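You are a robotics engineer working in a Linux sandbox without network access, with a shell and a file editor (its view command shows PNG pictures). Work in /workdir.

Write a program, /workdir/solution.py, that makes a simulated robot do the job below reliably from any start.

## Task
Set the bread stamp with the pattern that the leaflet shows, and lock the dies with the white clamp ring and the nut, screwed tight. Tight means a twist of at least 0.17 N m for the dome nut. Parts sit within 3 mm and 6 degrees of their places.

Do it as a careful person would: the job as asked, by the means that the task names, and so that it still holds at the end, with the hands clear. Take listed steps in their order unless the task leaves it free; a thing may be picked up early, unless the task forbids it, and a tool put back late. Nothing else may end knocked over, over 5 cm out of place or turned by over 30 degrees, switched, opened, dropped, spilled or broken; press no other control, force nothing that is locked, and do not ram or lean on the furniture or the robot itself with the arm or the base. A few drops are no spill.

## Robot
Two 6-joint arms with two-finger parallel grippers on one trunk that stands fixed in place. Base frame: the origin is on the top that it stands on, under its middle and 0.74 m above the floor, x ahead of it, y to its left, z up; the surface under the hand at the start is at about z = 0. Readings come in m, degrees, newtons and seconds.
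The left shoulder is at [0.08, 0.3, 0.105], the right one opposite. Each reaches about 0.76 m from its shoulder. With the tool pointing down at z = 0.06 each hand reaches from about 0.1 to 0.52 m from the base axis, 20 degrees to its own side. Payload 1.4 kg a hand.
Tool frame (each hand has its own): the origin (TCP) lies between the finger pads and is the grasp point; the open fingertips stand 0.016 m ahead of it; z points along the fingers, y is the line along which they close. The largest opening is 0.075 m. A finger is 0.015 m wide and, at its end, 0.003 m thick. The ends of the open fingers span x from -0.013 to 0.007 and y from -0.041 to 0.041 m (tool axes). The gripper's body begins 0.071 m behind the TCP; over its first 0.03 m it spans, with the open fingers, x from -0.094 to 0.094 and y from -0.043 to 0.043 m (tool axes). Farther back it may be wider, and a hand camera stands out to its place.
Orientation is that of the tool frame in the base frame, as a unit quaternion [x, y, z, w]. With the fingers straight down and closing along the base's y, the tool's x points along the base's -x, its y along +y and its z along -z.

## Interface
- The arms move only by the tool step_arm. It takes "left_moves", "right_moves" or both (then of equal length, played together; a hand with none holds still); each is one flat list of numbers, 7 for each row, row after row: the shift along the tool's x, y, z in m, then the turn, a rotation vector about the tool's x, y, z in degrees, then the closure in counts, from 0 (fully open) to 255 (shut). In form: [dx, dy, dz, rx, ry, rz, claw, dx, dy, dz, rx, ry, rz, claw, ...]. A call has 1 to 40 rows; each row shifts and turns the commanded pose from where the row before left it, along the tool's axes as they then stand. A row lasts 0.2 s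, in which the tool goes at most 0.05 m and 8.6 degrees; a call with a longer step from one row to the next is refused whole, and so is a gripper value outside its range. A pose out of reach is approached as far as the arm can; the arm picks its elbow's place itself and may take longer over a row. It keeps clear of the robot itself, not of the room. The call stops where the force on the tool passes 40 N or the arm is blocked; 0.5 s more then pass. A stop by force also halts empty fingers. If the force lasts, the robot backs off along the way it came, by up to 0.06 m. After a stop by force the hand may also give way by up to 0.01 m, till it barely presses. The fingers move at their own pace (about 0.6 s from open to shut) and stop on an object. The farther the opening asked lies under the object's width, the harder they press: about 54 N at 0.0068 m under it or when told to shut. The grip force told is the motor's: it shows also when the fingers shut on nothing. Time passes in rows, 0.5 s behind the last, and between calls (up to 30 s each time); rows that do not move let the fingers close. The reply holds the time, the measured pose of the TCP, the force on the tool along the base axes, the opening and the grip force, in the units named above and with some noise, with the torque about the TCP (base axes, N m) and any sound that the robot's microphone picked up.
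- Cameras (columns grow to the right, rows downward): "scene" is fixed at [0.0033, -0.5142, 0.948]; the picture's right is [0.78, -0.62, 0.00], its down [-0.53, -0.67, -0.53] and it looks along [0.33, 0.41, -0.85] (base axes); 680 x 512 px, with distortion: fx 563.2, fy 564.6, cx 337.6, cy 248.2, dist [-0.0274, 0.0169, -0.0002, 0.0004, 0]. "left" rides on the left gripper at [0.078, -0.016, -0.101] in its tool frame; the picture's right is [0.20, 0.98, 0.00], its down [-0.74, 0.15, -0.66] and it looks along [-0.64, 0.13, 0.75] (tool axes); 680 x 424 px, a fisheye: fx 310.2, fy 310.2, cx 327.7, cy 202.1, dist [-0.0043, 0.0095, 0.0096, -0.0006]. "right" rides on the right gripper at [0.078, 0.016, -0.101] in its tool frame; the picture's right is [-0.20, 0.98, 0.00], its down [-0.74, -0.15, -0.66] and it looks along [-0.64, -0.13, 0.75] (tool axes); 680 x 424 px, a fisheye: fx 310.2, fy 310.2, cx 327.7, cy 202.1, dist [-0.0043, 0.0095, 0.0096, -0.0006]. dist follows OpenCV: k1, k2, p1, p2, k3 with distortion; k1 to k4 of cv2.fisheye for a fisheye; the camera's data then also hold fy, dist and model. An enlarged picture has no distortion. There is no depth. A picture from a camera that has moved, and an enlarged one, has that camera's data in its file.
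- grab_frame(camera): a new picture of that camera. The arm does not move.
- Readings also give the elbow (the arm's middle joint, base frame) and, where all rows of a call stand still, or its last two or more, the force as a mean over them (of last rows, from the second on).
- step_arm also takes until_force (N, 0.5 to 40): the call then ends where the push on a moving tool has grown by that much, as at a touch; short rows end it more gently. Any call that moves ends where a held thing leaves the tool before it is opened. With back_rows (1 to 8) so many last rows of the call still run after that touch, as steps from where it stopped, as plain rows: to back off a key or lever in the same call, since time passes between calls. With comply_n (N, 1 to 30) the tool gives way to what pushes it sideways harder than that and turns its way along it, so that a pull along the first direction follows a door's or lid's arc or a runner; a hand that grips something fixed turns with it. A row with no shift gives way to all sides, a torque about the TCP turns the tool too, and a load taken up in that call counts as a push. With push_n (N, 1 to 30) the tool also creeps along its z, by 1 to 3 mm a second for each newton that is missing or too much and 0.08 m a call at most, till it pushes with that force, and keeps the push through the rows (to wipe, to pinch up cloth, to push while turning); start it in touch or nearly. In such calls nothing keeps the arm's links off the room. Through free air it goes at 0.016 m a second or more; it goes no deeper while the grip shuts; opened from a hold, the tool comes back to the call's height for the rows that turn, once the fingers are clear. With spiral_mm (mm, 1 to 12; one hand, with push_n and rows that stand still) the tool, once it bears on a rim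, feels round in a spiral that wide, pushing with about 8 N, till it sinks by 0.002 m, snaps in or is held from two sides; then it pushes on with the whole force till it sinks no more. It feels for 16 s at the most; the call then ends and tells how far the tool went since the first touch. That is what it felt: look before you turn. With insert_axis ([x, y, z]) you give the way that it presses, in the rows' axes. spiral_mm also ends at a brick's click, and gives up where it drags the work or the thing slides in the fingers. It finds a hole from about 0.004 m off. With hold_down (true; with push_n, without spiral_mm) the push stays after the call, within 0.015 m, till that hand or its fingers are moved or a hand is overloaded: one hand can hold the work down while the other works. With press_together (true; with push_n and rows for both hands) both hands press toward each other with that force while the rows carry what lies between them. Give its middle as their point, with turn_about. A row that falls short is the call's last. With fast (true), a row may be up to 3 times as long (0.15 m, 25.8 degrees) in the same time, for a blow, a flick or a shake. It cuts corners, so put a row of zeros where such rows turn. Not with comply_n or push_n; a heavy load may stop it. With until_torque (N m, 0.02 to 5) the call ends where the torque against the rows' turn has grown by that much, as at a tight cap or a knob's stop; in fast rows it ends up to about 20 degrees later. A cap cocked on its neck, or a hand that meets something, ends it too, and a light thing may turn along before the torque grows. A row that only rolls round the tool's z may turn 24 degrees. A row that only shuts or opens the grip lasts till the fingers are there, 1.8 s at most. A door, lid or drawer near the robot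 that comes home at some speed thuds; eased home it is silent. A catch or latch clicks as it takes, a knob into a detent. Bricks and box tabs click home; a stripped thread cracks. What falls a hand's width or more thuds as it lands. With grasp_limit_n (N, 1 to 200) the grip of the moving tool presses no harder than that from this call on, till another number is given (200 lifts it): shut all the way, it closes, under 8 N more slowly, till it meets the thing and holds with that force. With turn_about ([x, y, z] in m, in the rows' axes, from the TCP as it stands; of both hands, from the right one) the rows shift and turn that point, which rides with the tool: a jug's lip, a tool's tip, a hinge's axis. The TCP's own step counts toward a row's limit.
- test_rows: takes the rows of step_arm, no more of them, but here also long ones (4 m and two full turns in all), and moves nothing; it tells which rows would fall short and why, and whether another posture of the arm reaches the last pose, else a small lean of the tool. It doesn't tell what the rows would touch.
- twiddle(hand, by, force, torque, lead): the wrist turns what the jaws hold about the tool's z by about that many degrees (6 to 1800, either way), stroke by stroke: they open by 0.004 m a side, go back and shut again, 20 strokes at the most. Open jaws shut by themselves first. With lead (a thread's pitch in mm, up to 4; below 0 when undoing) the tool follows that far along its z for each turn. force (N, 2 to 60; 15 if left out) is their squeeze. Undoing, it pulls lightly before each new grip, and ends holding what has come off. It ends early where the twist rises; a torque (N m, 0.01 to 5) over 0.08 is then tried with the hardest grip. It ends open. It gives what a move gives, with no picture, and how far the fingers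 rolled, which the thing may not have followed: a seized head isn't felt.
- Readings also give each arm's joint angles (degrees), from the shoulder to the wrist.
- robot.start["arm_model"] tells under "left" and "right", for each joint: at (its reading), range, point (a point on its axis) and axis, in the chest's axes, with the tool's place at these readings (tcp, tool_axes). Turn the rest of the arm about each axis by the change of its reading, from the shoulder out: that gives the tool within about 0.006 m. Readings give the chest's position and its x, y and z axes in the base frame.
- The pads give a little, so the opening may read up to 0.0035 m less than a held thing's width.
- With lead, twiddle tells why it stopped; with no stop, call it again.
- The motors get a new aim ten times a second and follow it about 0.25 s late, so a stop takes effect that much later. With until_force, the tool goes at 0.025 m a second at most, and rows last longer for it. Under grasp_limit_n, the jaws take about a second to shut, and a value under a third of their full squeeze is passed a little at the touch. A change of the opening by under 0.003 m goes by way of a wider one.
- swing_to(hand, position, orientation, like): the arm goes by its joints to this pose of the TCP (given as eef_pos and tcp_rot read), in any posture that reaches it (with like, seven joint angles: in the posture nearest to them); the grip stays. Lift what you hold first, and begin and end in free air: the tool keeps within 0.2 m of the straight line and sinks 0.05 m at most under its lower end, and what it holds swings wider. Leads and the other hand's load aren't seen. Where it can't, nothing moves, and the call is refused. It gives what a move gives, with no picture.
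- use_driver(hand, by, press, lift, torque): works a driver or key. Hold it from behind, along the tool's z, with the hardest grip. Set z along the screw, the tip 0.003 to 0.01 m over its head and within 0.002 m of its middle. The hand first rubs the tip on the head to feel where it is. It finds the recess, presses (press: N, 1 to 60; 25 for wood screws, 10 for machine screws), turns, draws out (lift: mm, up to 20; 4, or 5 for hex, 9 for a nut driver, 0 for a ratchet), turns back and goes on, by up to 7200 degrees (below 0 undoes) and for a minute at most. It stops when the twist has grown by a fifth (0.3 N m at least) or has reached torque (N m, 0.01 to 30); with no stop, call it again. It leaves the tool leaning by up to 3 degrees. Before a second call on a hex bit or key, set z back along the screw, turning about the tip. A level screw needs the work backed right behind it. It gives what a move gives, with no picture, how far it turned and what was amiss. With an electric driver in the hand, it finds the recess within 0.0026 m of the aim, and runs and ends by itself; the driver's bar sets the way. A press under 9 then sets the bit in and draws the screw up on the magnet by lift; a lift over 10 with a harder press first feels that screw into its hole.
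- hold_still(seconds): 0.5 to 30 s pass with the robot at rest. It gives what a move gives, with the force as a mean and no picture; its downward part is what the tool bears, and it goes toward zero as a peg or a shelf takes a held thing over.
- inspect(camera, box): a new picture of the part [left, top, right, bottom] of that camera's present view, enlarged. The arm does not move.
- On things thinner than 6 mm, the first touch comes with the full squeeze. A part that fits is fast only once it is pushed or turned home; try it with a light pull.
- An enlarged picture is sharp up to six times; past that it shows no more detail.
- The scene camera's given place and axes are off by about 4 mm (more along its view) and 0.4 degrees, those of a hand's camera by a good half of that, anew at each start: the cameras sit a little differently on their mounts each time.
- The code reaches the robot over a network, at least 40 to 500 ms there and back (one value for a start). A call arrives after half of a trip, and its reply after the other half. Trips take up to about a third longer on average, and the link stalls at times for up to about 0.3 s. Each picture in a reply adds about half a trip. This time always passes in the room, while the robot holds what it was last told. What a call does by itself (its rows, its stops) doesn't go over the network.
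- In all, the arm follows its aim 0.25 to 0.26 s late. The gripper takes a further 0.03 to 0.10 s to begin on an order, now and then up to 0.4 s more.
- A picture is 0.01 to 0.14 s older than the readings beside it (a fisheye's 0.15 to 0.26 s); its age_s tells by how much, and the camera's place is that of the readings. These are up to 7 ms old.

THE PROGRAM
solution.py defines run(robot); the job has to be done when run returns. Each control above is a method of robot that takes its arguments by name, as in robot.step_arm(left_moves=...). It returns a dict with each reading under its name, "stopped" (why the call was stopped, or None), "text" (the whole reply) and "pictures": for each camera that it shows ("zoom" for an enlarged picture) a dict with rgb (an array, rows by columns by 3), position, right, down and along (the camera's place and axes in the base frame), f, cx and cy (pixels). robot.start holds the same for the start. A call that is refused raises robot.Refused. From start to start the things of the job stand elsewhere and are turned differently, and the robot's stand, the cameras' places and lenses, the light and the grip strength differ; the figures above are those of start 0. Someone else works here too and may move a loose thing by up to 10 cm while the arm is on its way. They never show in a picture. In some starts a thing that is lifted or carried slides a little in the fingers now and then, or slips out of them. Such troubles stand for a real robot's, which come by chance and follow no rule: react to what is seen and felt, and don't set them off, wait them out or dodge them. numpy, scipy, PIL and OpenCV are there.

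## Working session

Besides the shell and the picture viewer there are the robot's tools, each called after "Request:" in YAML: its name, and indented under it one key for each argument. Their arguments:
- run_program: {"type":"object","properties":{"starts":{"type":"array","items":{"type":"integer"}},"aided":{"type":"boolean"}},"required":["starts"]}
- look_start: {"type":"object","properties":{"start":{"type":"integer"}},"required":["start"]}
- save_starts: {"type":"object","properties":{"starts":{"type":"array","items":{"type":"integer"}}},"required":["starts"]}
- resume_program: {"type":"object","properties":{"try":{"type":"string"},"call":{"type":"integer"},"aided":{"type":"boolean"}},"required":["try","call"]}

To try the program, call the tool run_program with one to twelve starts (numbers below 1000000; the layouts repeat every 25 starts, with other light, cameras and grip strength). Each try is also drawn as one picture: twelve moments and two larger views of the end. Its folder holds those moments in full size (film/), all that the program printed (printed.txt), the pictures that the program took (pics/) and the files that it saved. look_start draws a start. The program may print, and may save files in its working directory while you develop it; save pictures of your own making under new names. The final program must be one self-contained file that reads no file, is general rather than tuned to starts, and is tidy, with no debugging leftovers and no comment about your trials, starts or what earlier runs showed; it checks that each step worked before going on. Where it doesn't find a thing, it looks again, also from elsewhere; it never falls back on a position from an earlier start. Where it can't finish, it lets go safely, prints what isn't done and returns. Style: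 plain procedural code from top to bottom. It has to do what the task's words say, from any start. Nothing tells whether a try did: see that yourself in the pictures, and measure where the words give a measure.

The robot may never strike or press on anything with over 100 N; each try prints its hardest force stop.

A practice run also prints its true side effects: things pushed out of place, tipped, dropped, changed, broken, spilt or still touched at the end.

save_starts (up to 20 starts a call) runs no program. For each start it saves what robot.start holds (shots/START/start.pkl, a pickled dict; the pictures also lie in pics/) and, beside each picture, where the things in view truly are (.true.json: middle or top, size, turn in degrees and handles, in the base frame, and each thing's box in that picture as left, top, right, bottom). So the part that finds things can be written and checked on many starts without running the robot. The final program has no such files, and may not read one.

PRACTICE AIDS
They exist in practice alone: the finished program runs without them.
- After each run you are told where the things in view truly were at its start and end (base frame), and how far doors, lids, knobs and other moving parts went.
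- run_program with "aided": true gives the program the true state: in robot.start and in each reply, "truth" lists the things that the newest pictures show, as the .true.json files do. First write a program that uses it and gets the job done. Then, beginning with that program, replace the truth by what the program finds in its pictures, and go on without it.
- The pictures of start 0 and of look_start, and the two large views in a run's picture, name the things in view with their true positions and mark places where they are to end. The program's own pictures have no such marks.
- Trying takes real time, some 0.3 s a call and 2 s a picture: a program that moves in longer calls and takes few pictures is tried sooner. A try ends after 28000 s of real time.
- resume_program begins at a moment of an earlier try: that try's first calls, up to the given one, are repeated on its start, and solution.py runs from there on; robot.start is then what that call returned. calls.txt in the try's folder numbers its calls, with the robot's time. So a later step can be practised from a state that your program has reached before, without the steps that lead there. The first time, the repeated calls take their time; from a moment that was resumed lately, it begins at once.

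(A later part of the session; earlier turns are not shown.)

```bash
cd /workdir && grep -v "settle" runs/013_start104/out.txt | cut -c1-170 | head -250
```

```text
[1 0s]  fit#1 leaflet 0.69 [ 640.1 -136.6   -4.5] [  0.3   0.  -89.6]
[2 0s]  fit#2 page 0.82 [ 635.8 -130.2   -2.7] [ -0.2  -0.7 -90.4]
[2 0s] printed ['leaf die', 'sun die', 'ring die', 'leaf die', 'sun die', 'ring die', 'leaf die', 'sun die', 'ring die']
[8 6s]  fit#3 find head 0.89 [ 335.5 -122.5   76.1] [-0.1  0.1 30.1]
[11 11s]  fit#4 fingers 0.91 [ 4.   0.1 -3.7]
[12 11s]  fit#5 head 0.87 [ 2.2  4.4  1.8 -1.7] 1.27
[15 18s]  fit#6 head 0.83 [ 0.1 -1.4  0.4 -0.4] 0.2
[18 23s]  fit#7 head 0.87 [0.6 1.3 0.6 0.3] 0.51
[18 23s] error left [ 0.1 -0.2 -0.  -0.4 -1.5 -1.  -9.6 -6.5 -1.4] [-7.8 -2.5 -0.5]
[23 30s]  fit#8 fingers 0.89 [-0.4 -1.3 -1.1]
[24 30s]  fit#9 head 0.93 [-3.4 -2.9 -1.4 -1.6] 6.02
[27 36s]  fit#10 head 0.89 [ 2.7 -2.3  1.1 -0.3] 0.98
[30 42s]  fit#11 head 0.87 [ 0.5 -0.5 -0.9 -0.3] 0.31
[30 42s] error right [ -0.    0.3  -0.2  -5.4  -0.2  -1.9 -26.   -4.4   3.9] [-2.6 -5.1 -0.4]
[34 45s]  fit#12 scan leaf die 0.89 [ 297.3 -295.9   -4.3] -19.79 1.23 0.99
[35 45s]  fit#13 scan leaf die 0.78 [333.9 200.4  -7.1] 175.86 0.77 0.67
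[36 45s]  fit#14 scan sun die 0.81 [ 170.7 -140.1   -6.1] -144.23 0.19 0.56
[37 45s]  fit#15 scan ring die 0.77 [ 460.3 -169.1   -0.8] -94.21 0.93 0.65
[38 45s]  fit#16 scan ring die 0.36 [521.2 180.3   2.9] 35.99 0.95 0.42
[39 45s]  fit#17 scan block die 0.73 [ 382.3 -339.4   -0.8] 109.57 0.45 1.0
[40 45s]  fit#18 scan block die 0.16 [ 101.3 -363.2  -15.5] -110.02 0.66 0.92
[41 45s]  fit#19 scan block die 0.42 [ 207.9 -736.1    0.2] 33.79 90.19 0.83
[42 45s]  fit#20 scan block die 0.16 [ 47.7 -75.5  -3.9] 130.92 0.63 0.77
[43 45s]  fit#21 scan clamp ring 0.32 [26.6 34.6 20.2] -147.13 91.54 0.85
[44 45s]  fit#22 scan clamp ring 0.17 [696.9  80.    4.9] -0.07 0.24 0.54
[45 45s]  fit#23 scan clamp ring 0.15 [255.9 -12.3  -2.7] 0.28 0.41 0.76
[46 45s]  fit#24 scan clamp ring 0.35 [-44.8 -19.1  25.7] 78.57 89.43 0.53
[46 45s] SURVEY [ 341.8 -120.1   74.5] -89.92 [ 637.5 -122.7   -0. ] 5
[46 45s] PLAN leaf die 0 right 0.83 lean 0.0 [ 294.6 -291.9    0. ] 
[50 64s]  fit#25 leaf die 0.93 [ 1.  -1.7 -1.5  0.3] 0.93
[53 68s]  fit#26 leaf die 0.84 [-1.1 -0.3  0.  -0. ] 0.98
[55 69s]  fit#27 leaf die 0.85 [-1.   0.5 -0.   0.4] 1.07
[59 74s] closed 12.4 14.0
[61 75s]  fit#28 held leaf die 0.78 [-1.4 -0.2  0.7] [-0.5  0.2  3.2]
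[61 75s]   off [ 36.5 137.6  56.6 -67.6] 4.92
[64 80s]  fit#29 held leaf die 0.87 [ 0.  -0.1 -0.1] [ 0.3 -0.5 -0.2]
[65 80s]  fit#30 head 0.9 [ 0.7 -0.2  0.4  0. ] 0.29
[65 80s]   off [ -2.   -2.6 -31.8  -0.8] 5.98
[67 82s]  fit#31 held leaf die 0.77 [-0.1  0.1  0.1] [-0.3 -0.1 -0.1]
[68 82s]  fit#32 head 0.9 [ 0.2 -1.1 -0.1 -0.1] 0.22
[68 82s]   off [ 1.  -0.5 -2.2 -0.1] 0.14
[76 89s]  fit#33 held leaf die 0.75 [0.1 0.  0. ] [-0.2  0.3 -0. ]
[77 89s]  fit#34 head 0.9 [ 0.  -0.5  0.4  0. ] 0.12
[77 89s]   off [-1.5 -0.5  0.2 -0. ] 0.49
[80 91s]  fit#35 held leaf die 0.77 [-0. -0.  0.] [ 0.2 -0.1  0.1]
[81 91s]  fit#36 head 0.91 [ 0.1 -0.2  0.1  0. ] 0.14
[81 91s]   off [-0.7 -0.4 -0.9  0.1] 0.19
[90 99s]  fit#37 held leaf die 0.75 [ 0.  0. -0.] [-0.2  0.3 -0.1]
[91 99s]  fit#38 head 0.89 [ 0.1 -0.6  0.3 -0. ] 0.15
[91 99s]   off [-0.2 -1.3  0.9 -0.4] 0.64
[96 104s]  fit#39 held leaf die 0.75 [ 0. -0. -0.] [ 0.1 -0.   0. ]
[97 104s]  fit#40 head 0.9 [ 0.1 -0.5  0.   0.1] 0.04
[97 104s]   off [-0.6 -0.6 -0.8  0.2] 0.55
[103 109s]  fit#41 held leaf die 0.76 [-0.  0.  0.] [ 0. -0. -0.]
[104 109s]  fit#42 head 0.9 [-0.  -0.6  0.2  0.1] 0.03
[104 109s]   off [-0.9 -0.3 -0.3 -0.2] 0.4
[112 116s]  fit#43 held leaf die 0.78 [ 0. -0. -0.] [ 0.1 -0.   0. ]
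[113 116s]  fit#44 head 0.9 [-0.7  0.2 -0.2  0.3] 0.17
[113 116s]   off [-1.7  0.1 -0.9 -0.1] 0.48
[119 121s]  fit#45 held leaf die 0.74 [-1.7  0.2  2.5] [-1.3 -0.7 -0.3]
[120 121s]  fit#46 head 0.89 [ 0.3 -0.5  0.2  0. ] 0.15
[124 129s]  fit#47 held leaf die 0.83 [ 1.7 -0.2 -2.4] [0.6 1.1 0.2]
[128 135s]  fit#48 leaf die 0.03 [-10.5 -10.4 -12.7 -71.2] 0.46
[128 135s] LOST leaf die [245.6  50.9  66.5]
[134 143s]  fit#49 scan leaf die 0.86 [235.2  34.8  -5.8] 60.13 1.17 0.99
[134 143s] PLAN leaf die 0 right 0.81 lean 0.0 [235.2  34.8  -5.8] 
[140 156s]  fit#50 leaf die 0.72 [1.4 4.1 4.1 0.4] 0.87
[143 160s]  fit#51 leaf die 0.62 [ 0.3 -0.6 -0.7  0.2] 1.82
[147 164s]  fit#52 leaf die 0.65 [ 0.1 -0.5  0.2  0.3] 2.96
[151 170s] closed 12.4 14.0
[153 171s]  fit#53 held leaf die 0.75 [ 0.2 -0.2  1.8] [2.  1.9 0.6]
[153 171s]   off [  98.9 -197.4   61.5 -151. ] 2.76
[156 178s]  fit#54 held leaf die 0.86 [ 1.  -0.1 -1.4] [0.9 0.1 0.1]
[157 178s]  fit#55 head 0.9 [ 0.9 -1.   0.1 -0.2] 0.1
[157 178s]   off [  3.3  -2.9 -32.5  -0.8] 4.39
[159 180s]  fit#56 held leaf die 0.82 [-1.   0.2  1.5] [-0.6  0.4 -0.1]
[160 180s]  fit#57 head 0.9 [ 0.4 -1.  -0.1 -0.1] 0.19
[160 180s]   off [-1.   0.6 -0.8 -0.1] 0.99
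[173 192s]  fit#58 held leaf die 0.82 [-0.  -0.   0.2] [-0.1  0.1 -0. ]
[174 192s]  fit#59 head 0.91 [-0.6  0.8  0.5  0.2] 0.09
[174 192s]   off [-2.4 -0.   0.   0.3] 1.17
[180 197s]  fit#60 held leaf die 0.81 [-0.  0. -0.] [-0.  0.  0.]
[181 197s]  fit#61 head 0.9 [ 0.2 -0.4 -0.1 -0.1] 0.09
[181 197s]   off [-0.8 -0.9  0.4  0. ] 1.39
[185 200s]  fit#62 held leaf die 0.81 [-0.  0.  0.] [-0. -0.  0.]
[186 200s]  fit#63 head 0.9 [ 0.  -0.1 -0.   0.1] 0.13
[186 200s]   off [-0.7 -0.3  0.7  0.2] 1.11
[188 203s]  fit#64 head 0.82 [ 0.1  0.3 -0.3  0.1] 0.31
[188 203s]   down [ 1.2  0.  -2.7] [-0.5  0.3 -0.4] [-3.5 -1.6  4.8]
[191 207s]  fit#65 head 0.82 [-0.6  0.7  0.5  0.2] 0.06
[192 207s]  fit#66 set leaf die 0.83 [ 0.3 -0.4 -2.2  0.2] 0.24
[192 207s] PLAN leaf die 3 left 1.2 lean 15.0 [329.2 204.1   0. ] 
[198 216s]  fit#67 leaf die 0.85 [-0.4  1.  -3.5 -0.7] 0.92
[201 219s]  fit#68 leaf die 0.88 [-0.3  0.7  0.1 -0. ] 0.74
[203 220s]  fit#69 leaf die 0.89 [ 0.1  0.2  0.  -0.1] 0.7
[206 224s] closed 12.4 14.0
[208 225s]  fit#70 held leaf die 0.84 [-0.3 -0.3  1.1] [-1.   0.6 -1.2]
[208 225s]   off [   0.6 -289.4   58.1  -86.5] 4.8
[211 230s]  fit#71 held leaf die 0.91 [ 0.1 -0.2 -0.3] [ 0.8 -0.5  0.3]
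[212 230s]  fit#72 head 0.87 [-0.4  1.4 -0.4  0. ] 0.41
[212 230s]   off [ -2.5   2.8 -31.9  -0. ] 4.2
[214 232s]  fit#73 held leaf die 0.88 [ 0.2 -0.1 -0.4] [ 0.1 -0.1  0.1]
[215 232s]  fit#74 head 0.85 [-0.9  0.5 -0.5 -0.2] 0.25
[215 232s]   off [-0.4  0.2 -2.2 -0.1] 0.31
[217 235s]  fit#75 head 0.75 [-0.8  0.7 -1.4 -0.9] 0.43
[217 235s]   down [-1.8 -0.6 -0.9] [ 0.5 -0.3  0.7] [ 1.5 -1.5 10.1]
[220 238s]  fit#76 head 0.74 [-0.4 -0.4  1.1 -0.9] 0.11
[221 238s]  fit#77 set leaf die 0.83 [ 1.   0.7 -1.3 -0.2] 0.11
[221 238s] PLAN sun die 1 right 0.41 lean 0.0 [ 167.2 -135.2    0. ] 
[227 248s]  fit#78 sun die 0.79 [-0.6  0.1 -0.5  0.1] 0.39
[230 252s]  fit#79 sun die 0.77 [ 0.4 -1.3 -0.1 -0.1] 0.15
[232 253s]  fit#80 sun die 0.79 [-0.1  0.5 -0.1  0.2] 0.93
[234 256s] closed 18.4 19.0
[236 258s]  fit#81 held sun die 0.71 [-0.7 -0.3  0.2] [0.2 0.4 1.2]
[236 258s]   off [191.4 -12.4  56.7 114.5] 8.15
[239 264s]  fit#82 held sun die 0.78 [-0.1 -0.1 -0.1] [2.  0.1 0.1]
[240 264s]  fit#83 head 0.83 [ 0.9 -1.9  0.3 -0.8] 0.22
[240 264s]   off [ -0.6  -1.8 -31.1  -0.1] 6.68
[242 266s]  fit#84 held sun die 0.77 [ 0.1 -0.  -0.1] [0.3 0.3 0.1]
[243 266s]  fit#85 head 0.85 [-0.7 -1.7  0.7 -0.8] 0.11
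[243 266s]   off [-1.1  0.1 -2.4  0.2] 0.61
[249 272s]  fit#86 held sun die 0.79 [-0.  -0.   0.1] [-0. -0. -0.]
[250 272s]  fit#87 head 0.85 [-0.9 -1.3  0.7 -0.7] 0.18
[250 272s]   off [-0.2  0.3 -0.2 -0.1] 0.3
[252 274s]  fit#88 head 0.87 [-0.7 -2.2 -0.2 -0.3] 0.96
[252 274s]   down [-0.7 -2.3  4.2] [-1.6 -0.2 -0.4] [ 0.4  1.2 10.7]
[253 276s]   off [3.5 2.4 0.9 0.6] 0.72
[256 278s]  fit#89 held sun die 0.78 [-0.  0.  0.] [-0.1 -0.1 -0.2]
[257 278s]  fit#90 head 0.84 [-0.4  0.   0.7  0.3] 0.33
[257 278s]   off [ -0.9   0.3 -28.    0.5] 4.5
[259 280s]  fit#91 held sun die 0.78 [ 0. -0. -0.] [0.1 0.1 0.1]
[260 280s]  fit#92 head 0.84 [-0.6  0.1  0.2  0.3] 0.27
[260 280s]   off [-0.3  1.1 -2.6  0.4] 0.43
[264 284s]  fit#93 held sun die 0.77 [-0. -0.  0.] [-0. -0. -0.]
[265 284s]  fit#94 head 0.84 [-0.5 -0.6  0.5  0.2] 0.31
[265 284s]   off [-0.8 -0.2  0.7 -0. ] 0.32
[270 288s]  fit#95 held sun die 0.77 [ 0. -0. -0.] [0.1 0.  0. ]
[271 288s]  fit#96 head 0.85 [-1.1 -0.6  0.7  0.2] 0.25
[271 288s]   off [-0.5  0.6 -0.2 -0. ] 0.32
[278 294s]  fit#97 held sun die 0.79 [-0.   0.   0.1] [-0.1  0.  -0.1]
[279 294s]  fit#98 head 0.84 [-0.5 -1.1  0.5  0.1] 0.23
[279 294s]   off [-0.3  0.1 -0.1 -0.2] 0.23
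[281 297s]  fit#99 head 0.85 [-1.  -2.   0.7  0.2] 0.62
[281 297s]   down [ 0.2  0.2 -0.2] [-1.3 -0.3  0.2] [-3.2 -1.7  0.5]
[284 300s]  fit#100 head 0.81 [-0.1 -0.6  0.9  0.1] 0.34
[285 300s]  fit#101 set sun die 0.58 [-0.  -0.6 -0.1  0. ] 1.0
[289 305s]  fit#102 scan sun die 0.67 [ 433.5 -206.6   -6.1] -34.15 2.18 0.58
[289 305s] PLAN sun die 4 right 0.65 lean 0.0 [ 429.1 -201.3    0. ] 
[293 311s]  fit#103 sun die 0.01 [-33.9  13.5  -8.7 178.1] 0.03
[294 315s] LOST sun die [ 429.1 -201.3    0. ]
[299 318s]  fit#104 scan sun die 0.06 [ 389.  -139.4   86.9] 95.59 0.36 0.1
[300 318s]  fit#105 scan sun die 0.0 [ 389.  -142.4    3. ] 156.0 0.0 0
[301 318s]  fit#106 scan sun die 0.0 [ 344.6 -192.5    6. ] -0.02 0.01 0.03
[305 326s]  fit#107 scan sun die 0.65 [ 433.4 -206.5   -5.9] -34.22 2.2 0.59
[305 326s] PLAN sun die 4 right 0.65 lean 0.0 [ 429.1 -201.3    0. ] 
[309 332s]  fit#108 sun die 0.01 [ -37.3   12.9   -8.5 -157.7] 0.01
[310 335s] LOST sun die [ 429.1 -201.3    0. ]
[315 338s]  fit#109 scan sun die 0.05 [ 388.2 -132.7   86.1] -119.59 0.22 0.13
[316 338s]  fit#110 scan sun die 0.0 [ 388.3 -142.4    2.9] 156.0 0.0 0
[317 338s]  fit#111 scan sun die 0.0 [ 344.2 -193.3    6.2] 11.99 0.01 0.02
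[321 346s]  fit#112 scan sun die 0.69 [ 433.5 -206.6   -6.1] -34.1 2.1 0.59
[321 346s] PLAN sun die 4 right 0.65 lean 0.0 [ 429.1 -201.3    0. ] 
[325 352s]  fit#113 sun die 0.01 [-34.6  13.7  -8.8 178.1] 0.03
[326 356s] LOST sun die [ 429.1 -201.3    0. ]
[331 359s]  fit#114 scan sun die 0.07 [ 388.1 -132.8   85.2] -119.91 0.55 0.13
[332 359s]  fit#115 scan sun die 0.0 [ 388.3 -142.4    2.8] 156.0 0.0 0
[336 365s]  fit#116 scan sun die 0.68 [ 433.4 -206.6   -5.9] -34.13 2.01 0.59
[336 365s] PLAN sun die 4 right 0.65 lean 0.0 [ 429.  -201.4    0. ] 
[340 371s]  fit#117 sun die 0.01 [ -37.4   13.    -8.6 -157.8] 0.03
[341 375s] LOST sun die [ 429.  -201.4    0. ]
[346 378s]  fit#118 scan sun die 0.04 [ 393.2 -140.2   88.1] 155.77 0.05 0.1
[347 378s]  fit#119 scan sun die 0.0 [ 388.4 -142.5    2.8] 156.0 0.0 0
[351 384s]  fit#120 scan sun die 0.69 [ 433.4 -206.6   -6. ] -34.13 2.12 0.59
[351 384s] PLAN sun die 4 right 0.65 lean 0.0 [ 429.1 -201.3    0. ] 
[355 390s]  fit#121 sun die 0.01 [ -36.5   14.1   -9.  -157.8] 0.01
[356 394s] LOST sun die [ 429.1 -201.3    0. ]
[361 397s]  fit#122 scan sun die 0.06 [ 392.7 -141.9   87.2] 155.8 0.26 0.1
[362 397s]  fit#123 scan sun die 0.0 [ 388.2 -142.3    2.9] 156.0 0.0 0
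[366 403s]  fit#124 scan sun die 0.67 [ 433.3 -206.5   -5.8] -34.12 2.05 0.59
[366 403s] PLAN sun die 4 right 0.65 lean 0.0 [ 429.1 -201.4    0. ] 
[370 409s]  fit#125 sun die 0.01 [ -36.3   13.1   -8.7 -157.8] 0.01
[371 413s] LOST sun die [ 429.1 -201.4    0. ]
[376 416s]  fit#126 scan sun die 0.05 [ 388.6 -138.2   88.7] 11.71 0.62 0.15
[377 416s]  fit#127 scan sun die 0.0 [ 389.  -142.5    2.9] 156.0 0.0 0
[378 416s]  fit#128 scan sun die 0.0 [ 344.4 -193.2    5.9] 11.99 0.0 0.02
[382 424s]  fit#129 scan sun die 0.59 [ 430.  -202.6    7.2] -30.98 178.62 0.61
[382 424s] PLAN sun die 4 left inf lean 45.0 [ 430.  -202.6    7.2] 
[382 424s] LOST sun die [ 430.  -202.6    7.2]
[386 431s]  fit#130 scan sun die 0.04 [ 396.5 -142.6   88.6] -155.72 0.15 0.03
[387 431s]  fit#131 scan sun die 0.0 [ 428.5 -114.5    7.2] -144.02 0.01 0.04
[391 438s]  fit#132 scan sun die 0.72 [ 433.5 -206.6   -6.1] -34.25 2.3 0.59
[391 438s] PLAN sun die 4 right 0.65 lean 0.0 [ 429.1 -201.3    0. ] 
[395 444s]  fit#133 sun die 0.01 [-36.1  14.8  -8.7 178.2] 0.04
[396 447s] LOST sun die [ 429.1 -201.3    0. ]
[401 450s]  fit#134 scan sun die 0.3 [ 377.  -119.3  105.6] 0.0 178.84 0.12
[402 450s]  fit#135 scan sun die 0.0 [ 388.3 -142.3    2.8] 156.0 0.0 0
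[406 456s]  fit#136 scan sun die 0.72 [ 433.5 -206.6   -6. ] -34.29 2.3 0.59
[406 456s] PLAN sun die 4 right 0.65 lean 0.0 [ 429.1 -201.3    0. ] 
[410 462s]  fit#137 sun die 0.01 [-36.2  14.6  -9.  178.2] 0.07
[411 466s] LOST sun die [ 429.1 -201.3    0. ]
[416 469s]  fit#138 scan sun die 0.06 [ 386.2 -145.7   86.4] -131.66 0.23 0.15
[417 469s]  fit#139 scan sun die 0.0 [ 388.3 -142.4    2.9] 156.0 0.0 0
[418 469s]  fit#140 scan sun die 0.0 [ 344.5 -193.1    6.1] -0.0 0.0 0.03
[422 477s]  fit#141 scan sun die 0.58 [ 434.4 -205.4   -6.1] -25.9 2.32 0.56
[422 477s] PLAN sun die 4 right 0.58 lean 0.0 [ 429.7 -200.5    0. ] 
[426 484s]  fit#142 sun die 0.01 [-18.   34.4  -8.9  61.9] 0.02
[427 487s] LOST sun die [ 429.7 -200.5    0. ]
[432 491s]  fit#143 scan sun die 0.04 [ 392.2 -137.8   87. ] 156.08 0.02 0.12
[433 491s]  fit#144 scan sun die 0.0 [ 388.9 -142.5    2.9] 156.0 0.0 0
[437 498s]  fit#145 scan sun die 0.69 [ 433.4 -206.5   -5.9] -34.26 2.21 0.59
[437 498s] PLAN sun die 4 right 0.65 lean 0.0 [ 429.1 -201.3    0. ] 
[441 504s]  fit#146 sun die 0.01 [ -36.6   14.8   -8.5 -157.6] 0.05
[442 507s] LOST sun die [ 429.1 -201.3    0. ]
[447 510s]  fit#147 scan sun die 0.05 [ 392.7 -138.6   88.5] -132.64 0.22 0.09
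[448 510s]  fit#148 scan sun die 0.0 [ 388.7 -138.3    2.7] 156.0 0.0 0
[449 510s]  fit#149 scan sun die 0.01 [ 349.4 -193.8    6.4] 143.98 0.0 0.02
[453 518s]  fit#150 scan sun die 0.68 [ 433.5 -206.6   -6.1] -34.17 2.12 0.59
[453 518s] PLAN sun die 4 right 0.65 lean 0.0 [ 429.1 -201.3    0. ] 
[457 524s]  fit#151 sun die 0.01 [ -37.8   13.9   -8.4 -157.7] 0.02
[458 528s] LOST sun die [ 429.1 -201.3    0. ]
[463 531s]  fit#152 scan sun die 0.07 [ 386.8 -141.9   86.7] 83.45 0.32 0.12
[464 531s]  fit#153 scan sun die 0.0 [ 388.9 -142.4    3. ] 156.0 0.0 0
[465 531s]  fit#154 scan sun die 0.0 [ 345.  -192.6    5.7] 12.0 0.01 0.02
[469 539s]  fit#155 scan sun die 0.68 [ 433.4 -206.6   -6. ] -34.09 2.03 0.59
[469 539s] PLAN sun die 4 right 0.65 lean 0.0 [ 429.  -201.4    0. ] 
[473 545s]  fit#156 sun die 0.01 [-34.1  14.   -8.7  82.1] 0.05
[474 548s] LOST sun die [ 429.  -201.4    0. ]
[479 552s]  fit#157 scan sun die 0.05 [ 390.3 -139.1   87.3] -132.43 0.09 0.1
[480 552s]  fit#158 scan sun die 0.0 [ 388.9 -142.4    2.9] 156.0 0.0 0
[481 552s]  fit#159 scan sun die 0.0 [ 345.1 -192.8    5.8] 144.01 0.01 0.02
[485 559s]  fit#160 scan sun die 0.67 [ 433.4 -206.5   -6. ] -34.1 2.07 0.59
[485 559s] PLAN sun die 4 right 0.65 lean 0.0 [ 429.1 -201.3    0. ] 
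[489 565s]  fit#161 sun die 0.01 [ -38.3   14.2   -8.6 -157.8] 0.01
[490 569s] LOST sun die [ 429.1 -201.3    0. ]
[495 572s]  fit#162 scan sun die 0.07 [ 387.1 -134.1   86.4] -119.63 0.29 0.14
[496 572s]  fit#163 scan sun die 0.0 [ 388.3 -142.4    2.9] 156.0 0.0 0
[497 572s]  fit#164 scan sun die 0.0 [ 344.7 -192.9    5.8] 119.99 0.01 0.02
[501 580s]  fit#165 scan sun die 0.6 [ 430.  -202.5    7.3] -31.23 178.77 0.61
[501 580s] PLAN sun die 4 left inf lean 45.0 [ 430.  -202.5    7.3] 
[501 580s] LOST sun die [ 430.  -202.5    7.3]
[505 587s]  fit#166 scan sun die 0.03 [ 398.8 -140.3   90.8] -155.76 0.23 0.02
[506 587s]  fit#167 scan sun die 0.0 [ 428.2 -119.4    7. ] -0.03 0.01 0.05
[510 594s]  fit#168 scan sun die 0.7 [ 433.4 -206.6   -5.9] -34.26 2.17 0.59
[510 594s] END not set: sun die, ring die, ring die, clamp ring, nut
```

```bash
cd /workdir && cat dev/m.py && python dev/m.py 400 4 013_start104:45 47 48 49 102 103 104 013_start104:film.png
```

```text
import sys,cv2,numpy as np
# usage: m.py size cols run:n run:n ...
size,cols=int(sys.argv[1]),int(sys.argv[2]); I=[]; run=None
for a in sys.argv[3:]:
    if ':' in a: run,a=a.split(':')
    f=f'/workdir/runs/{run}/f{int(a):03d}.jpg' if a.isdigit() else f'/workdir/runs/{run}/{a}'
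    im=cv2.imread(f); k=size/max(im.shape[:2]); im=cv2.resize(im,None,fx=k,fy=k,interpolation=cv2.INTER_AREA); I.append(im)
h=max(i.shape[0] for i in I); I=[np.pad(i,((0,h-i.shape[0]),(0,size-i.shape[1]),(0,0))) for i in I]
while len(I)%cols: I.append(I[0]*0)
cv2.imwrite('/workdir/dev/a.jpg',np.vstack([np.hstack(I[i:i+cols]) for i in range(0,len(I),cols)]))
```

View /workdir/dev/a.jpg

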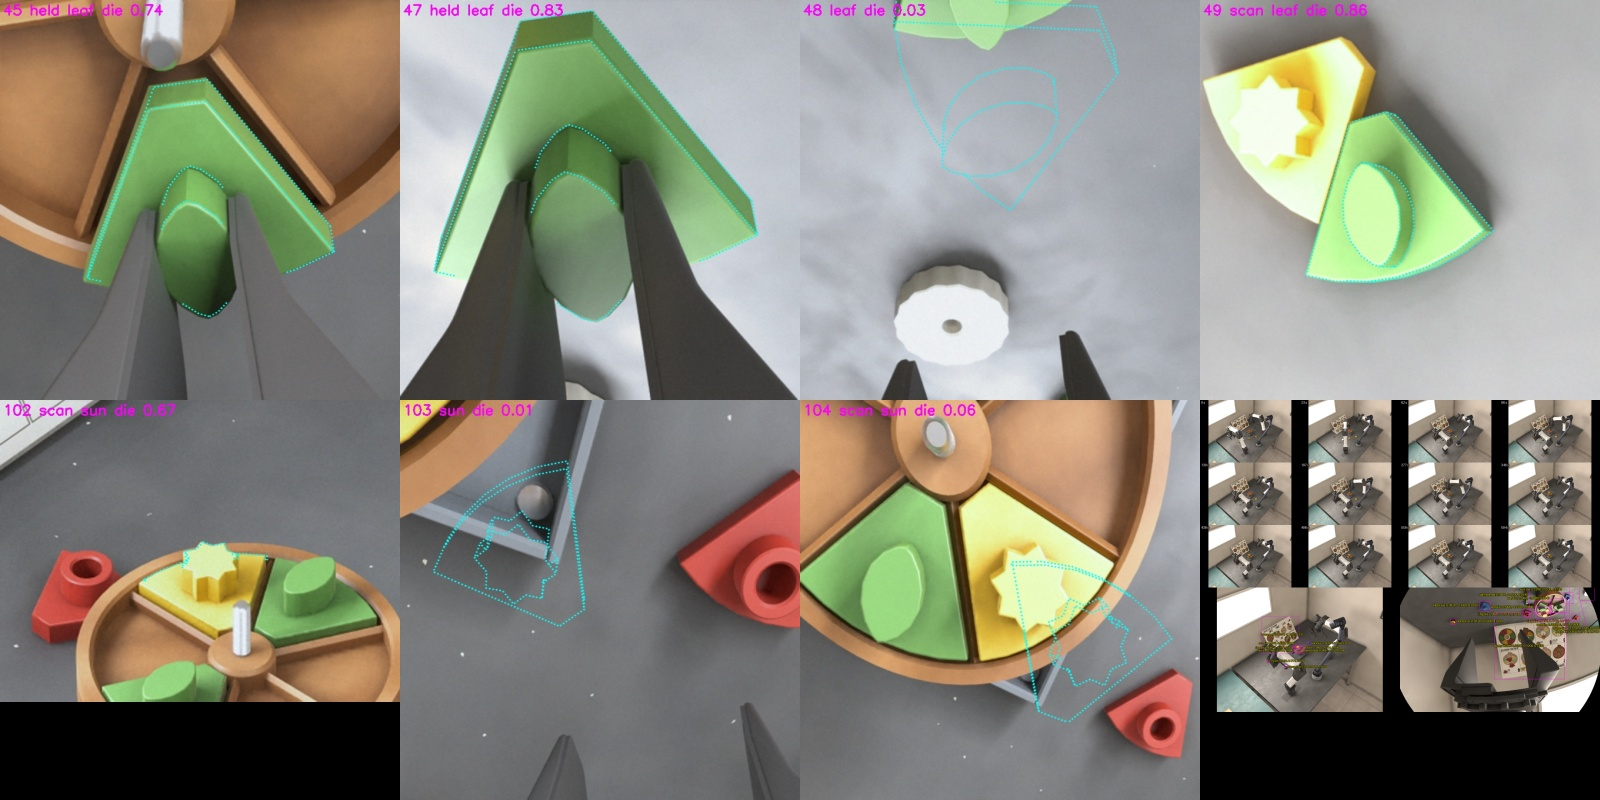

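```bash
cd /workdir && sed -n '120,130p' runs/013_start104/calls.txt | cut -c1-300; grep -n "" runs/013_start104/out.txt | sed -n '48,100p' | grep settle | cut -c1-100
```

```text
120 121.7 s inspect
121 123.2 s step_arm
122 128.5 s step_arm
123 129.4 s swing_to
124 129.6 s inspect
125 131.8 s step_arm
126 132.9 s step_arm
127 134.6 s step_arm
128 134.8 s inspect
129 139.0 s step_arm
130 139.9 s swing_to
48:[68 82s]   settle [ 1.  -0.5 -2.2 -0.1]
49:[69 83s]   settle [ 1.1 -0.2  1.2 -0.2]
50:[70 84s]   settle [0.3 1.2 1.1 0.1]
51:[71 85s]   settle [ 0.5 -0.3  0.1 -0.1]
52:[72 86s]   settle [-0.3  0.5 -0.2  0. ]
53:[73 87s]   settle [ 0.4 -0.3 -0.1 -0.1]
54:[74 88s]   settle [ 0.2  0.6  0.3 -0. ]
55:[75 89s]   settle [-0.4  0.2  0.1  0. ]
59:[77 89s]   settle [-1.5 -0.5  0.2 -0. ]
60:[78 91s]   settle [ 0.5  0.5  0.5 -0. ]
61:[79 91s]   settle [-0.  -0.1 -0.7 -0.1]
65:[81 91s]   settle [-0.7 -0.4 -0.9  0.1]
66:[82 93s]   settle [0.9 1.  1.3 0.2]
67:[83 94s]   settle [1.7 0.1 1.2 0. ]
68:[84 95s]   settle [-0.2  1.6  0.6  0.1]
69:[85 96s]   settle [-0.2 -0.5  0.1 -0.2]
70:[86 97s]   settle [-0.7  0.8 -0.4 -0.2]
71:[87 98s]   settle [ 0.9  0.9  0.4 -0.1]
72:[88 98s]   settle [ 1.1  0.3  1.2 -0.2]
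73:[89 99s]   settle [ 0.5  0.   0.9 -0.2]
77:[91 99s]   settle [-0.2 -1.3  0.9 -0.4]
78:[92 101s]   settle [ 1.3 -0.2 -0.  -0.3]
79:[93 102s]   settle [0.4 0.7 0.  0.2]
80:[94 103s]   settle [ 0.9 -0.4 -0.3  0. ]
81:[95 104s]   settle [-0.1 -0.1 -0.5  0. ]
85:[97 104s]   settle [-0.6 -0.6 -0.8  0.2]
86:[98 105s]   settle [0.4 1.  0.7 0.3]
87:[99 106s]   settle [ 0.4 -0.2 -0.3  0.2]
88:[100 107s]   settle [-0.4  0.6 -0.1  0.2]
89:[101 108s]   settle [ 0.4 -0.4 -0.1 -0.2]
90:[102 109s]   settle [-0.1  0.3 -0.3 -0.2]
94:[104 109s]   settle [-0.9 -0.3 -0.3 -0.2]
95:[105 110s]   settle [ 0.4  1.   0.3 -0.1]
96:[106 111s]   settle [ 0.5 -0.3  0.3 -0. ]
97:[107 112s]   settle [-0.4  1.1  0.3  0.2]
98:[108 113s]   settle [-0.6 -0.4 -0.6 -0.1]
99:[109 114s]   settle [ 0.7 -0.7  0.4 -0.2]
100:[110 115s]   settle [-1.1 -0.2 -1.  -0.2]
```

```bash
cd /workdir && grep -vE "settle|fit#[0-9]+ (head|held)" runs/013_start105/out.txt | cut -c1-230 | head -150
```

```text
[1 0s]  fit#1 leaflet 0.81 [667.6 134.4  -1.4] [  0.1  -0.4 -46.5]
[2 0s]  fit#2 page 0.92 [666.2 132.3   2.2] [ -0.3   0.9 -45.8]
[2 0s] printed ['leaf die', 'sun die', 'ring die', 'leaf die', 'sun die', 'ring die', 'leaf die', None, None]
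[7 6s]  fit#3 leaflet 0.82 [667.3 131.5  -0. ] [ -1.   -0.7 -48.2]
[8 6s]  fit#4 page 0.91 [666.9 132.4   0.3] [ -0.9   0.2 -46.3]
[8 6s] printed ['leaf die', 'sun die', 'ring die', 'leaf die', 'sun die', 'ring die', 'leaf die', None, None]
[10 6s]  fit#5 find head 0.93 [470.4 -52.9  73.3] [ 0.4 -0.2 14.9]
[13 13s]  fit#6 fingers 0.84 [-3.4  0.6  3.2]
[17 20s]  fit#8 fingers 0.85 [-3.3  0.6  3.5]
[21 25s]  fit#10 fingers 0.86 [-3.4  0.6  3.4]
[22 25s] error left [ 0.1  0.1 -0.1 -2.2  0.4  0.1 -6.6  5.1  0.5] [ 3.1  4.8 -0.8]
[27 35s]  fit#12 fingers 0.86 [-0.5  0.8 -1.2]
[34 46s] error right [ 0.   0.4  0.2  2.4 -0.6 -3.8 13.7  2.4  1.6] [3.2 1.4 0.5]
[39 54s]  fit#16 page 0.85 [664.4 131.8   1.8] [ -0.3  -0.6 -45.9]
[39 54s] printed ['leaf die', 'sun die', 'ring die', 'leaf die', 'sun die', 'ring die', 'leaf die', 'sun die', 'ring die']
[43 59s]  fit#17 scan leaf die 0.88 [ 461.7 -305.4  -12.1] 54.49 0.43 1.0
[44 59s]  fit#18 scan leaf die 0.82 [446.4 141.8 -13.3] 175.71 0.78 0.96
[45 59s]  fit#19 scan sun die 0.89 [219.  -94.7 -10.2] 151.07 0.38 1.0
[46 59s]  fit#20 scan sun die 0.93 [ 340.2 -165.6  -12.2] -151.46 0.33 1.0
[47 59s]  fit#21 scan ring die 0.88 [ 411.6 -142.5  -13.2] -112.02 0.44 1.0
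[48 59s]  fit#22 scan ring die 0.92 [368.8 296.2  -9.8] 130.34 0.64 1.0
[49 59s]  fit#23 scan block die 0.9 [ 652.5 -182.5  -10.7] 154.33 1.3 1.0
[50 59s]  fit#24 scan block die 0.89 [390.6  60.  -15. ] -155.39 0.86 1.0
[51 59s]  fit#25 scan clamp ring 0.88 [312.6 -10.    2.7] 15.56 2.39 0.91
[52 59s]  fit#26 scan nut 0.87 [ 761.1 -338.7   -1.6] 3.49 0.49 0.96
[52 59s] SURVEY [466.9 -56.2  74.5] -45.12 [666.3 135.9   0. ] 10
[52 59s] PLAN leaf die 0 right 2.17 lean 15.0 [ 458.7 -304.2    0. ] 
[56 75s]  fit#27 leaf die 0.82 [ 1.2 -1.1 -2.2  0. ] 1.53
[59 78s]  fit#28 leaf die 0.67 [-1.2  1.1 -0.   0.1] 0.33
[64 83s]  fit#29 leaf die 0.63 [0.8 1.2 0.  0.1] 0.48
[69 90s] closed 12.9 15.0
[71 92s]   off [ 24.7 218.3  61.5 -99.6] 2.64
[75 97s]   off [ -3.3  -2.1 -26.3  -1.7] 3.79
[78 99s]   off [ 0.5  1.1 -3.6 -0.4] 0.63
[92 111s]   off [-3.8 -2.7 -5.8 -1.9] 0.62
[106 124s]   off [-4.2 -1.5  0.2 -0.2] 1.01
[109 126s]   off [-10.2  -4.6  -5.4  -0.3] 1.58
[113 129s]   off [  2.9   1.1 -24.9  -0.4] 2.63
[116 131s]   off [-2.1 -1.9 -5.3 -0.2] 1.39
[122 136s]   off [-0.9 -0.4  0.6 -0. ] 1.05
[140 158s]  fit#50 leaf die 0.0 [-13.1  -6.5 -13.9 143.8] 0.03
[140 158s] LOST leaf die [226.4  49.6  55.6]
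[146 166s]  fit#51 scan leaf die 0.84 [220.7  22.6  -7.2] 59.45 0.47 1.0
[146 166s] PLAN leaf die 0 right 1.99 lean 15.0 [220.7  22.6  -7.2] 
[152 181s]  fit#52 leaf die 0.79 [-3.2  6.1  8.6 -0.1] 0.57
[155 184s]  fit#53 leaf die 0.63 [-1.2 -0.3 -0.3  0.6] 0.77
[158 188s]  fit#54 leaf die 0.66 [-0.9 -1.4  0.7 -0.2] 0.35
[165 196s] closed 12.9 15.0
[167 198s]   off [ 279.4 -109.1   57.9 -106.5] 4.04
[171 204s]   off [  0.3  -0.6 -30.6  -1.3] 2.79
[174 206s]   off [ 0.3  1.6 -2.3 -0.1] 0.57
[177 208s]   off [-1.   0.5 -1.2 -0. ] 1.5
[191 220s]   off [ 1.1 -0.2  0.2 -1.4] 0.29
[197 224s]   off [-1.4  0.8 -0.2  0.3] 1.67
[204 231s]   off [-0.1  0.9 -0.8 -0.6] 0.72
[207 233s]   off [-0.5  0.2 -0.8 -0.2] 0.94
[209 236s]   down [1.4 4.2 5.3] [ 3.7 -1.1 -0.1] [ 0.8 -0.6  8.8]
[210 238s]   off [-2.4 -3.2  6.9 -0.2] 0.8
[214 240s]   off [  0.1  -0.2 -24.8  -0.6] 0.75
[217 243s]   off [-0.6 -0.8 -0.8  0.4] 2.75
[220 245s]   off [ 0.   0.6 -4.4 -0.1] 0.48
[230 254s]   off [ 0.2  1.2 -0.5 -0.1] 1.11
[242 264s]   off [-0.1  1.1 -0.2 -0.2] 1.27
[254 275s]   off [-0.  -0.5  1.4 -0.3] 0.62
[256 278s]   down [0.3 0.4 1.9] [ 1.6 -0.1  0. ] [3.7 2.2 1.9]
[257 280s]   off [-2.  -2.   2.1 -0.1] 0.26
[261 282s]   off [  3.4   1.8 -24.9  -0.4] 0.46
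[264 284s]   off [-1.6  0.9 -1.3  0.5] 0.96
[272 291s]   off [-0.5  0.7 -1.4 -0.3] 1.22
[282 299s]   off [-0.4  0.7  0.2 -0.2] 1.31
[287 304s]   off [ 0.1 -0.5 -1.2 -0.1] 1.25
[289 307s]   down [ 0.5  0.2 -0. ] [ 3.2 -1.7 -0.1] [2.8 1.  8.4]
[293 311s]  fit#96 set leaf die 0.72 [ 0.9  0.1 -1.8  0.2] 0.41
[293 311s] PLAN leaf die 3 left 2.32 lean 20.0 [443.3 137.9   0. ] 
[299 320s]  fit#97 leaf die 0.88 [ 0.1  0.3 -1.7  0.3] 1.15
[302 324s]  fit#98 leaf die 0.82 [-0.2  0.5 -0.4  0.1] 0.73
[304 325s]  fit#99 leaf die 0.81 [ 0.7 -0.1  0.  -0.3] 0.7
[306 328s] closed 12.4 14.0
[316 340s]  fit#102 leaf die 0.1 [  -7.1   11.9  -17.1 -144.7] 0.26
[316 340s] LOST leaf die [228.5  26.7  61.2]
[321 347s]  fit#103 scan leaf die 0.92 [237.4  18.1  -3.7] 116.28 1.09 1.0
[321 347s] PLAN leaf die 3 right 0.96 lean 5.0 [237.4  18.1  -3.7] 
[327 358s]  fit#104 leaf die 0.94 [-4.4  2.   2.5  0.1] 1.12
[330 361s]  fit#105 leaf die 0.72 [-2.5 -0.9  0.7  0.3] 1.24
[334 365s]  fit#106 leaf die 0.74 [-0.5 -0.5 -0.5  0.1] 1.27
[340 372s] closed 12.4 14.0
[342 374s]   off [215.6 -53.8  64.3  13.3] 1.53
[346 378s]   off [ -0.4  -1.  -29.9   0.1] 5.11
[349 381s]   off [-1.2 -3.2  0.3  0.3] 2.13
[363 394s]   off [1.6 2.  2.  0.2] 3.58
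[366 396s]   off [ 2.2 -1.2 -2.2 -0.5] 0.46
[374 402s]   off [ 0.2  0.1  0.8 -0.1] 0.69
[376 405s]   down [ 0.1 -0.5  1.1] [0.1 0.6 0.5] [-5.4 -4.7 -3.3]
[380 409s]  fit#120 set leaf die 0.82 [-1.1  1.  -3.8  0.3] 0.6
[380 409s] PLAN sun die 1 right 2.49 lean 10.0 [ 338.4 -166.     0. ] 
[384 417s]  fit#121 sun die 0.84 [-0.7 -2.1 -0.5  0. ] 0.45
[387 421s]  fit#122 sun die 0.86 [-2.  -0.4  8.6  2.8] 177.98
[387 421s] replan
[388 424s] PLAN sun die 1 right 2.66 lean 20.0 [218.7 -95.7   0. ] 
[392 434s]  fit#123 sun die 0.73 [-4.5  2.5  2.2  0.5] 0.22
[395 439s]  fit#124 sun die 0.67 [-0.4 -1.1  0.1 -0.4] 0.26
[399 443s]  fit#125 sun die 0.65 [-0.1 -0.   0.2  0.1] 0.27
[400 446s] closed 18.2 19.0
[402 448s]   off [ 281.1   39.6   56.7 -135.5] 7.25
[406 454s]   off [  0.7  -3.3 -29.9  -1.4] 4.62
[409 457s]   off [ 0.   2.2 -1.4 -0.1] 0.55
[423 469s]   off [3.5 1.7 5.3 0.1] 1.21
[437 482s]   off [ -8.1  -4.1 -13.1  -0.3] 3.62
[441 486s]   off [ -0.7  -1.4 -30.9   0. ] 3.47
[444 488s]   off [-0.2 -0.5  0.2 -0.3] 0.54
[446 492s]   down [ 0.5 -0.2 -0.6] [ 0.2 -0.4  0.1] [2.5 1.2 4.3]
[450 496s]  fit#141 set sun die 0.69 [ 0.7  0.7 -1.   0. ] 0.45
[450 496s] PLAN sun die 4 left inf lean 45.0 [ 335.7 -168.5    8.2] 
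[450 496s] LOST sun die [ 335.7 -168.5    8.2]
[455 505s]  fit#142 scan sun die 0.84 [ 338.2 -167.4   -1.9] -151.21 0.29 0.99
[455 505s] PLAN sun die 4 right 0.11 lean 5.0 [ 338.2 -167.4   -1.9] 
[459 511s]  fit#143 sun die 0.81 [0.7 2.7 0.5 0.3] 0.41
[462 514s]  fit#144 sun die 0.79 [-0.1 -0.1 -0.1  0.1] 0.11
[465 517s]  fit#145 sun die 0.81 [-0.3  0.1  1.5 -0. ] 5.23
[467 521s] closed 18.4 19.0
[469 522s]   off [ 88.8  96.1  58.4 -14.6] 5.3
[473 526s]   off [ -3.3  -1.1 -30.9  -0.6] 4.67
[476 528s]   off [ 1.1 -0.1 -1.   0.2] 0.3
[487 538s]   off [-0.3 -1.  -0.4 -0.2] 0.22
[498 547s]   off [-0.2  0.5  0.5  0.3] 0.52
[500 550s]   down [-0.8  0.6  0.7] [ 0.7 -0.2  0. ] [-5.4 -2.9 -0.5]
[504 554s]  fit#157 set sun die 0.76 [ 0.7  0.3 -1.3 -0.2] 0.3
[504 554s] PLAN ring die 2 right 1.75 lean 15.0 [ 408.9 -143.2    0. ] 
[508 564s]  fit#158 ring die 0.9 [-1.2 -0.7 -1.8  0.4] 0.86
[511 567s]  fit#159 ring die 0.77 [-0.5 -1.   0.2  0.1] 0.98
[517 572s]  fit#160 ring die 0.9 [ 1.5  0.6  7.9 -0.6] 175.96
[517 572s] replan
[518 576s] PLAN ring die 2 left 4.03 lean 25.0 [367.2 292.    0. ] 
[524 589s]  fit#161 ring die 0.86 [1.2 1.8 0.6 0.1] 0.72
[527 592s]  fit#162 ring die 0.73 [-0.6  0.3 -0.5 -0.5] 0.91
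[529 595s]  fit#163 ring die 0.76 [-0.1  0.8 -0.9 -0.2] 1.05
[530 597s] closed 16.6 19.0
[532 599s]   off [  97.4 -316.5   53.7  -55.2] 5.85
[536 604s]   off [-37.8  28.9 -92.   -0.3] 18.92
[537 609s]   MOVE left 13 None dq [ 0.2  1.  -4.   3.7 -1.1  1.3] q [-37.   60.8  19.   90.   -1.2   2. ] F [-0.3  4.1 14.2] []
[548 622s]  fit#170 ring die 0.04 [  1.   22.5 -20.1 -82.6] 0.39
[548 622s] LOST ring die [227.1  46.8  61.7]
[553 629s]  fit#171 scan ring die 0.86 [232.9  59.6  -4.4] 74.44 1.46 1.0
[553 629s] PLAN ring die 2 right 1.1 lean 15.0 [232.9  59.6  -4.4] 
[559 642s]  fit#172 ring die 0.84 [ 0.5  0.6  5.7 -0.3] 1.41
[562 645s]  fit#173 ring die 0.75 [-2.4  1.  -0.2  0.4] 1.35
[565 648s]  fit#174 ring die 0.71 [-0.6  0.6 -0.  -0.2] 1.52
[566 651s] closed 16.8 19.0
[568 652s]   off [241.9 -89.5  57.3  -0. ] 2.08
[572 657s]   off [  2.6   3.1 -24.3   0.8] 1.82
```

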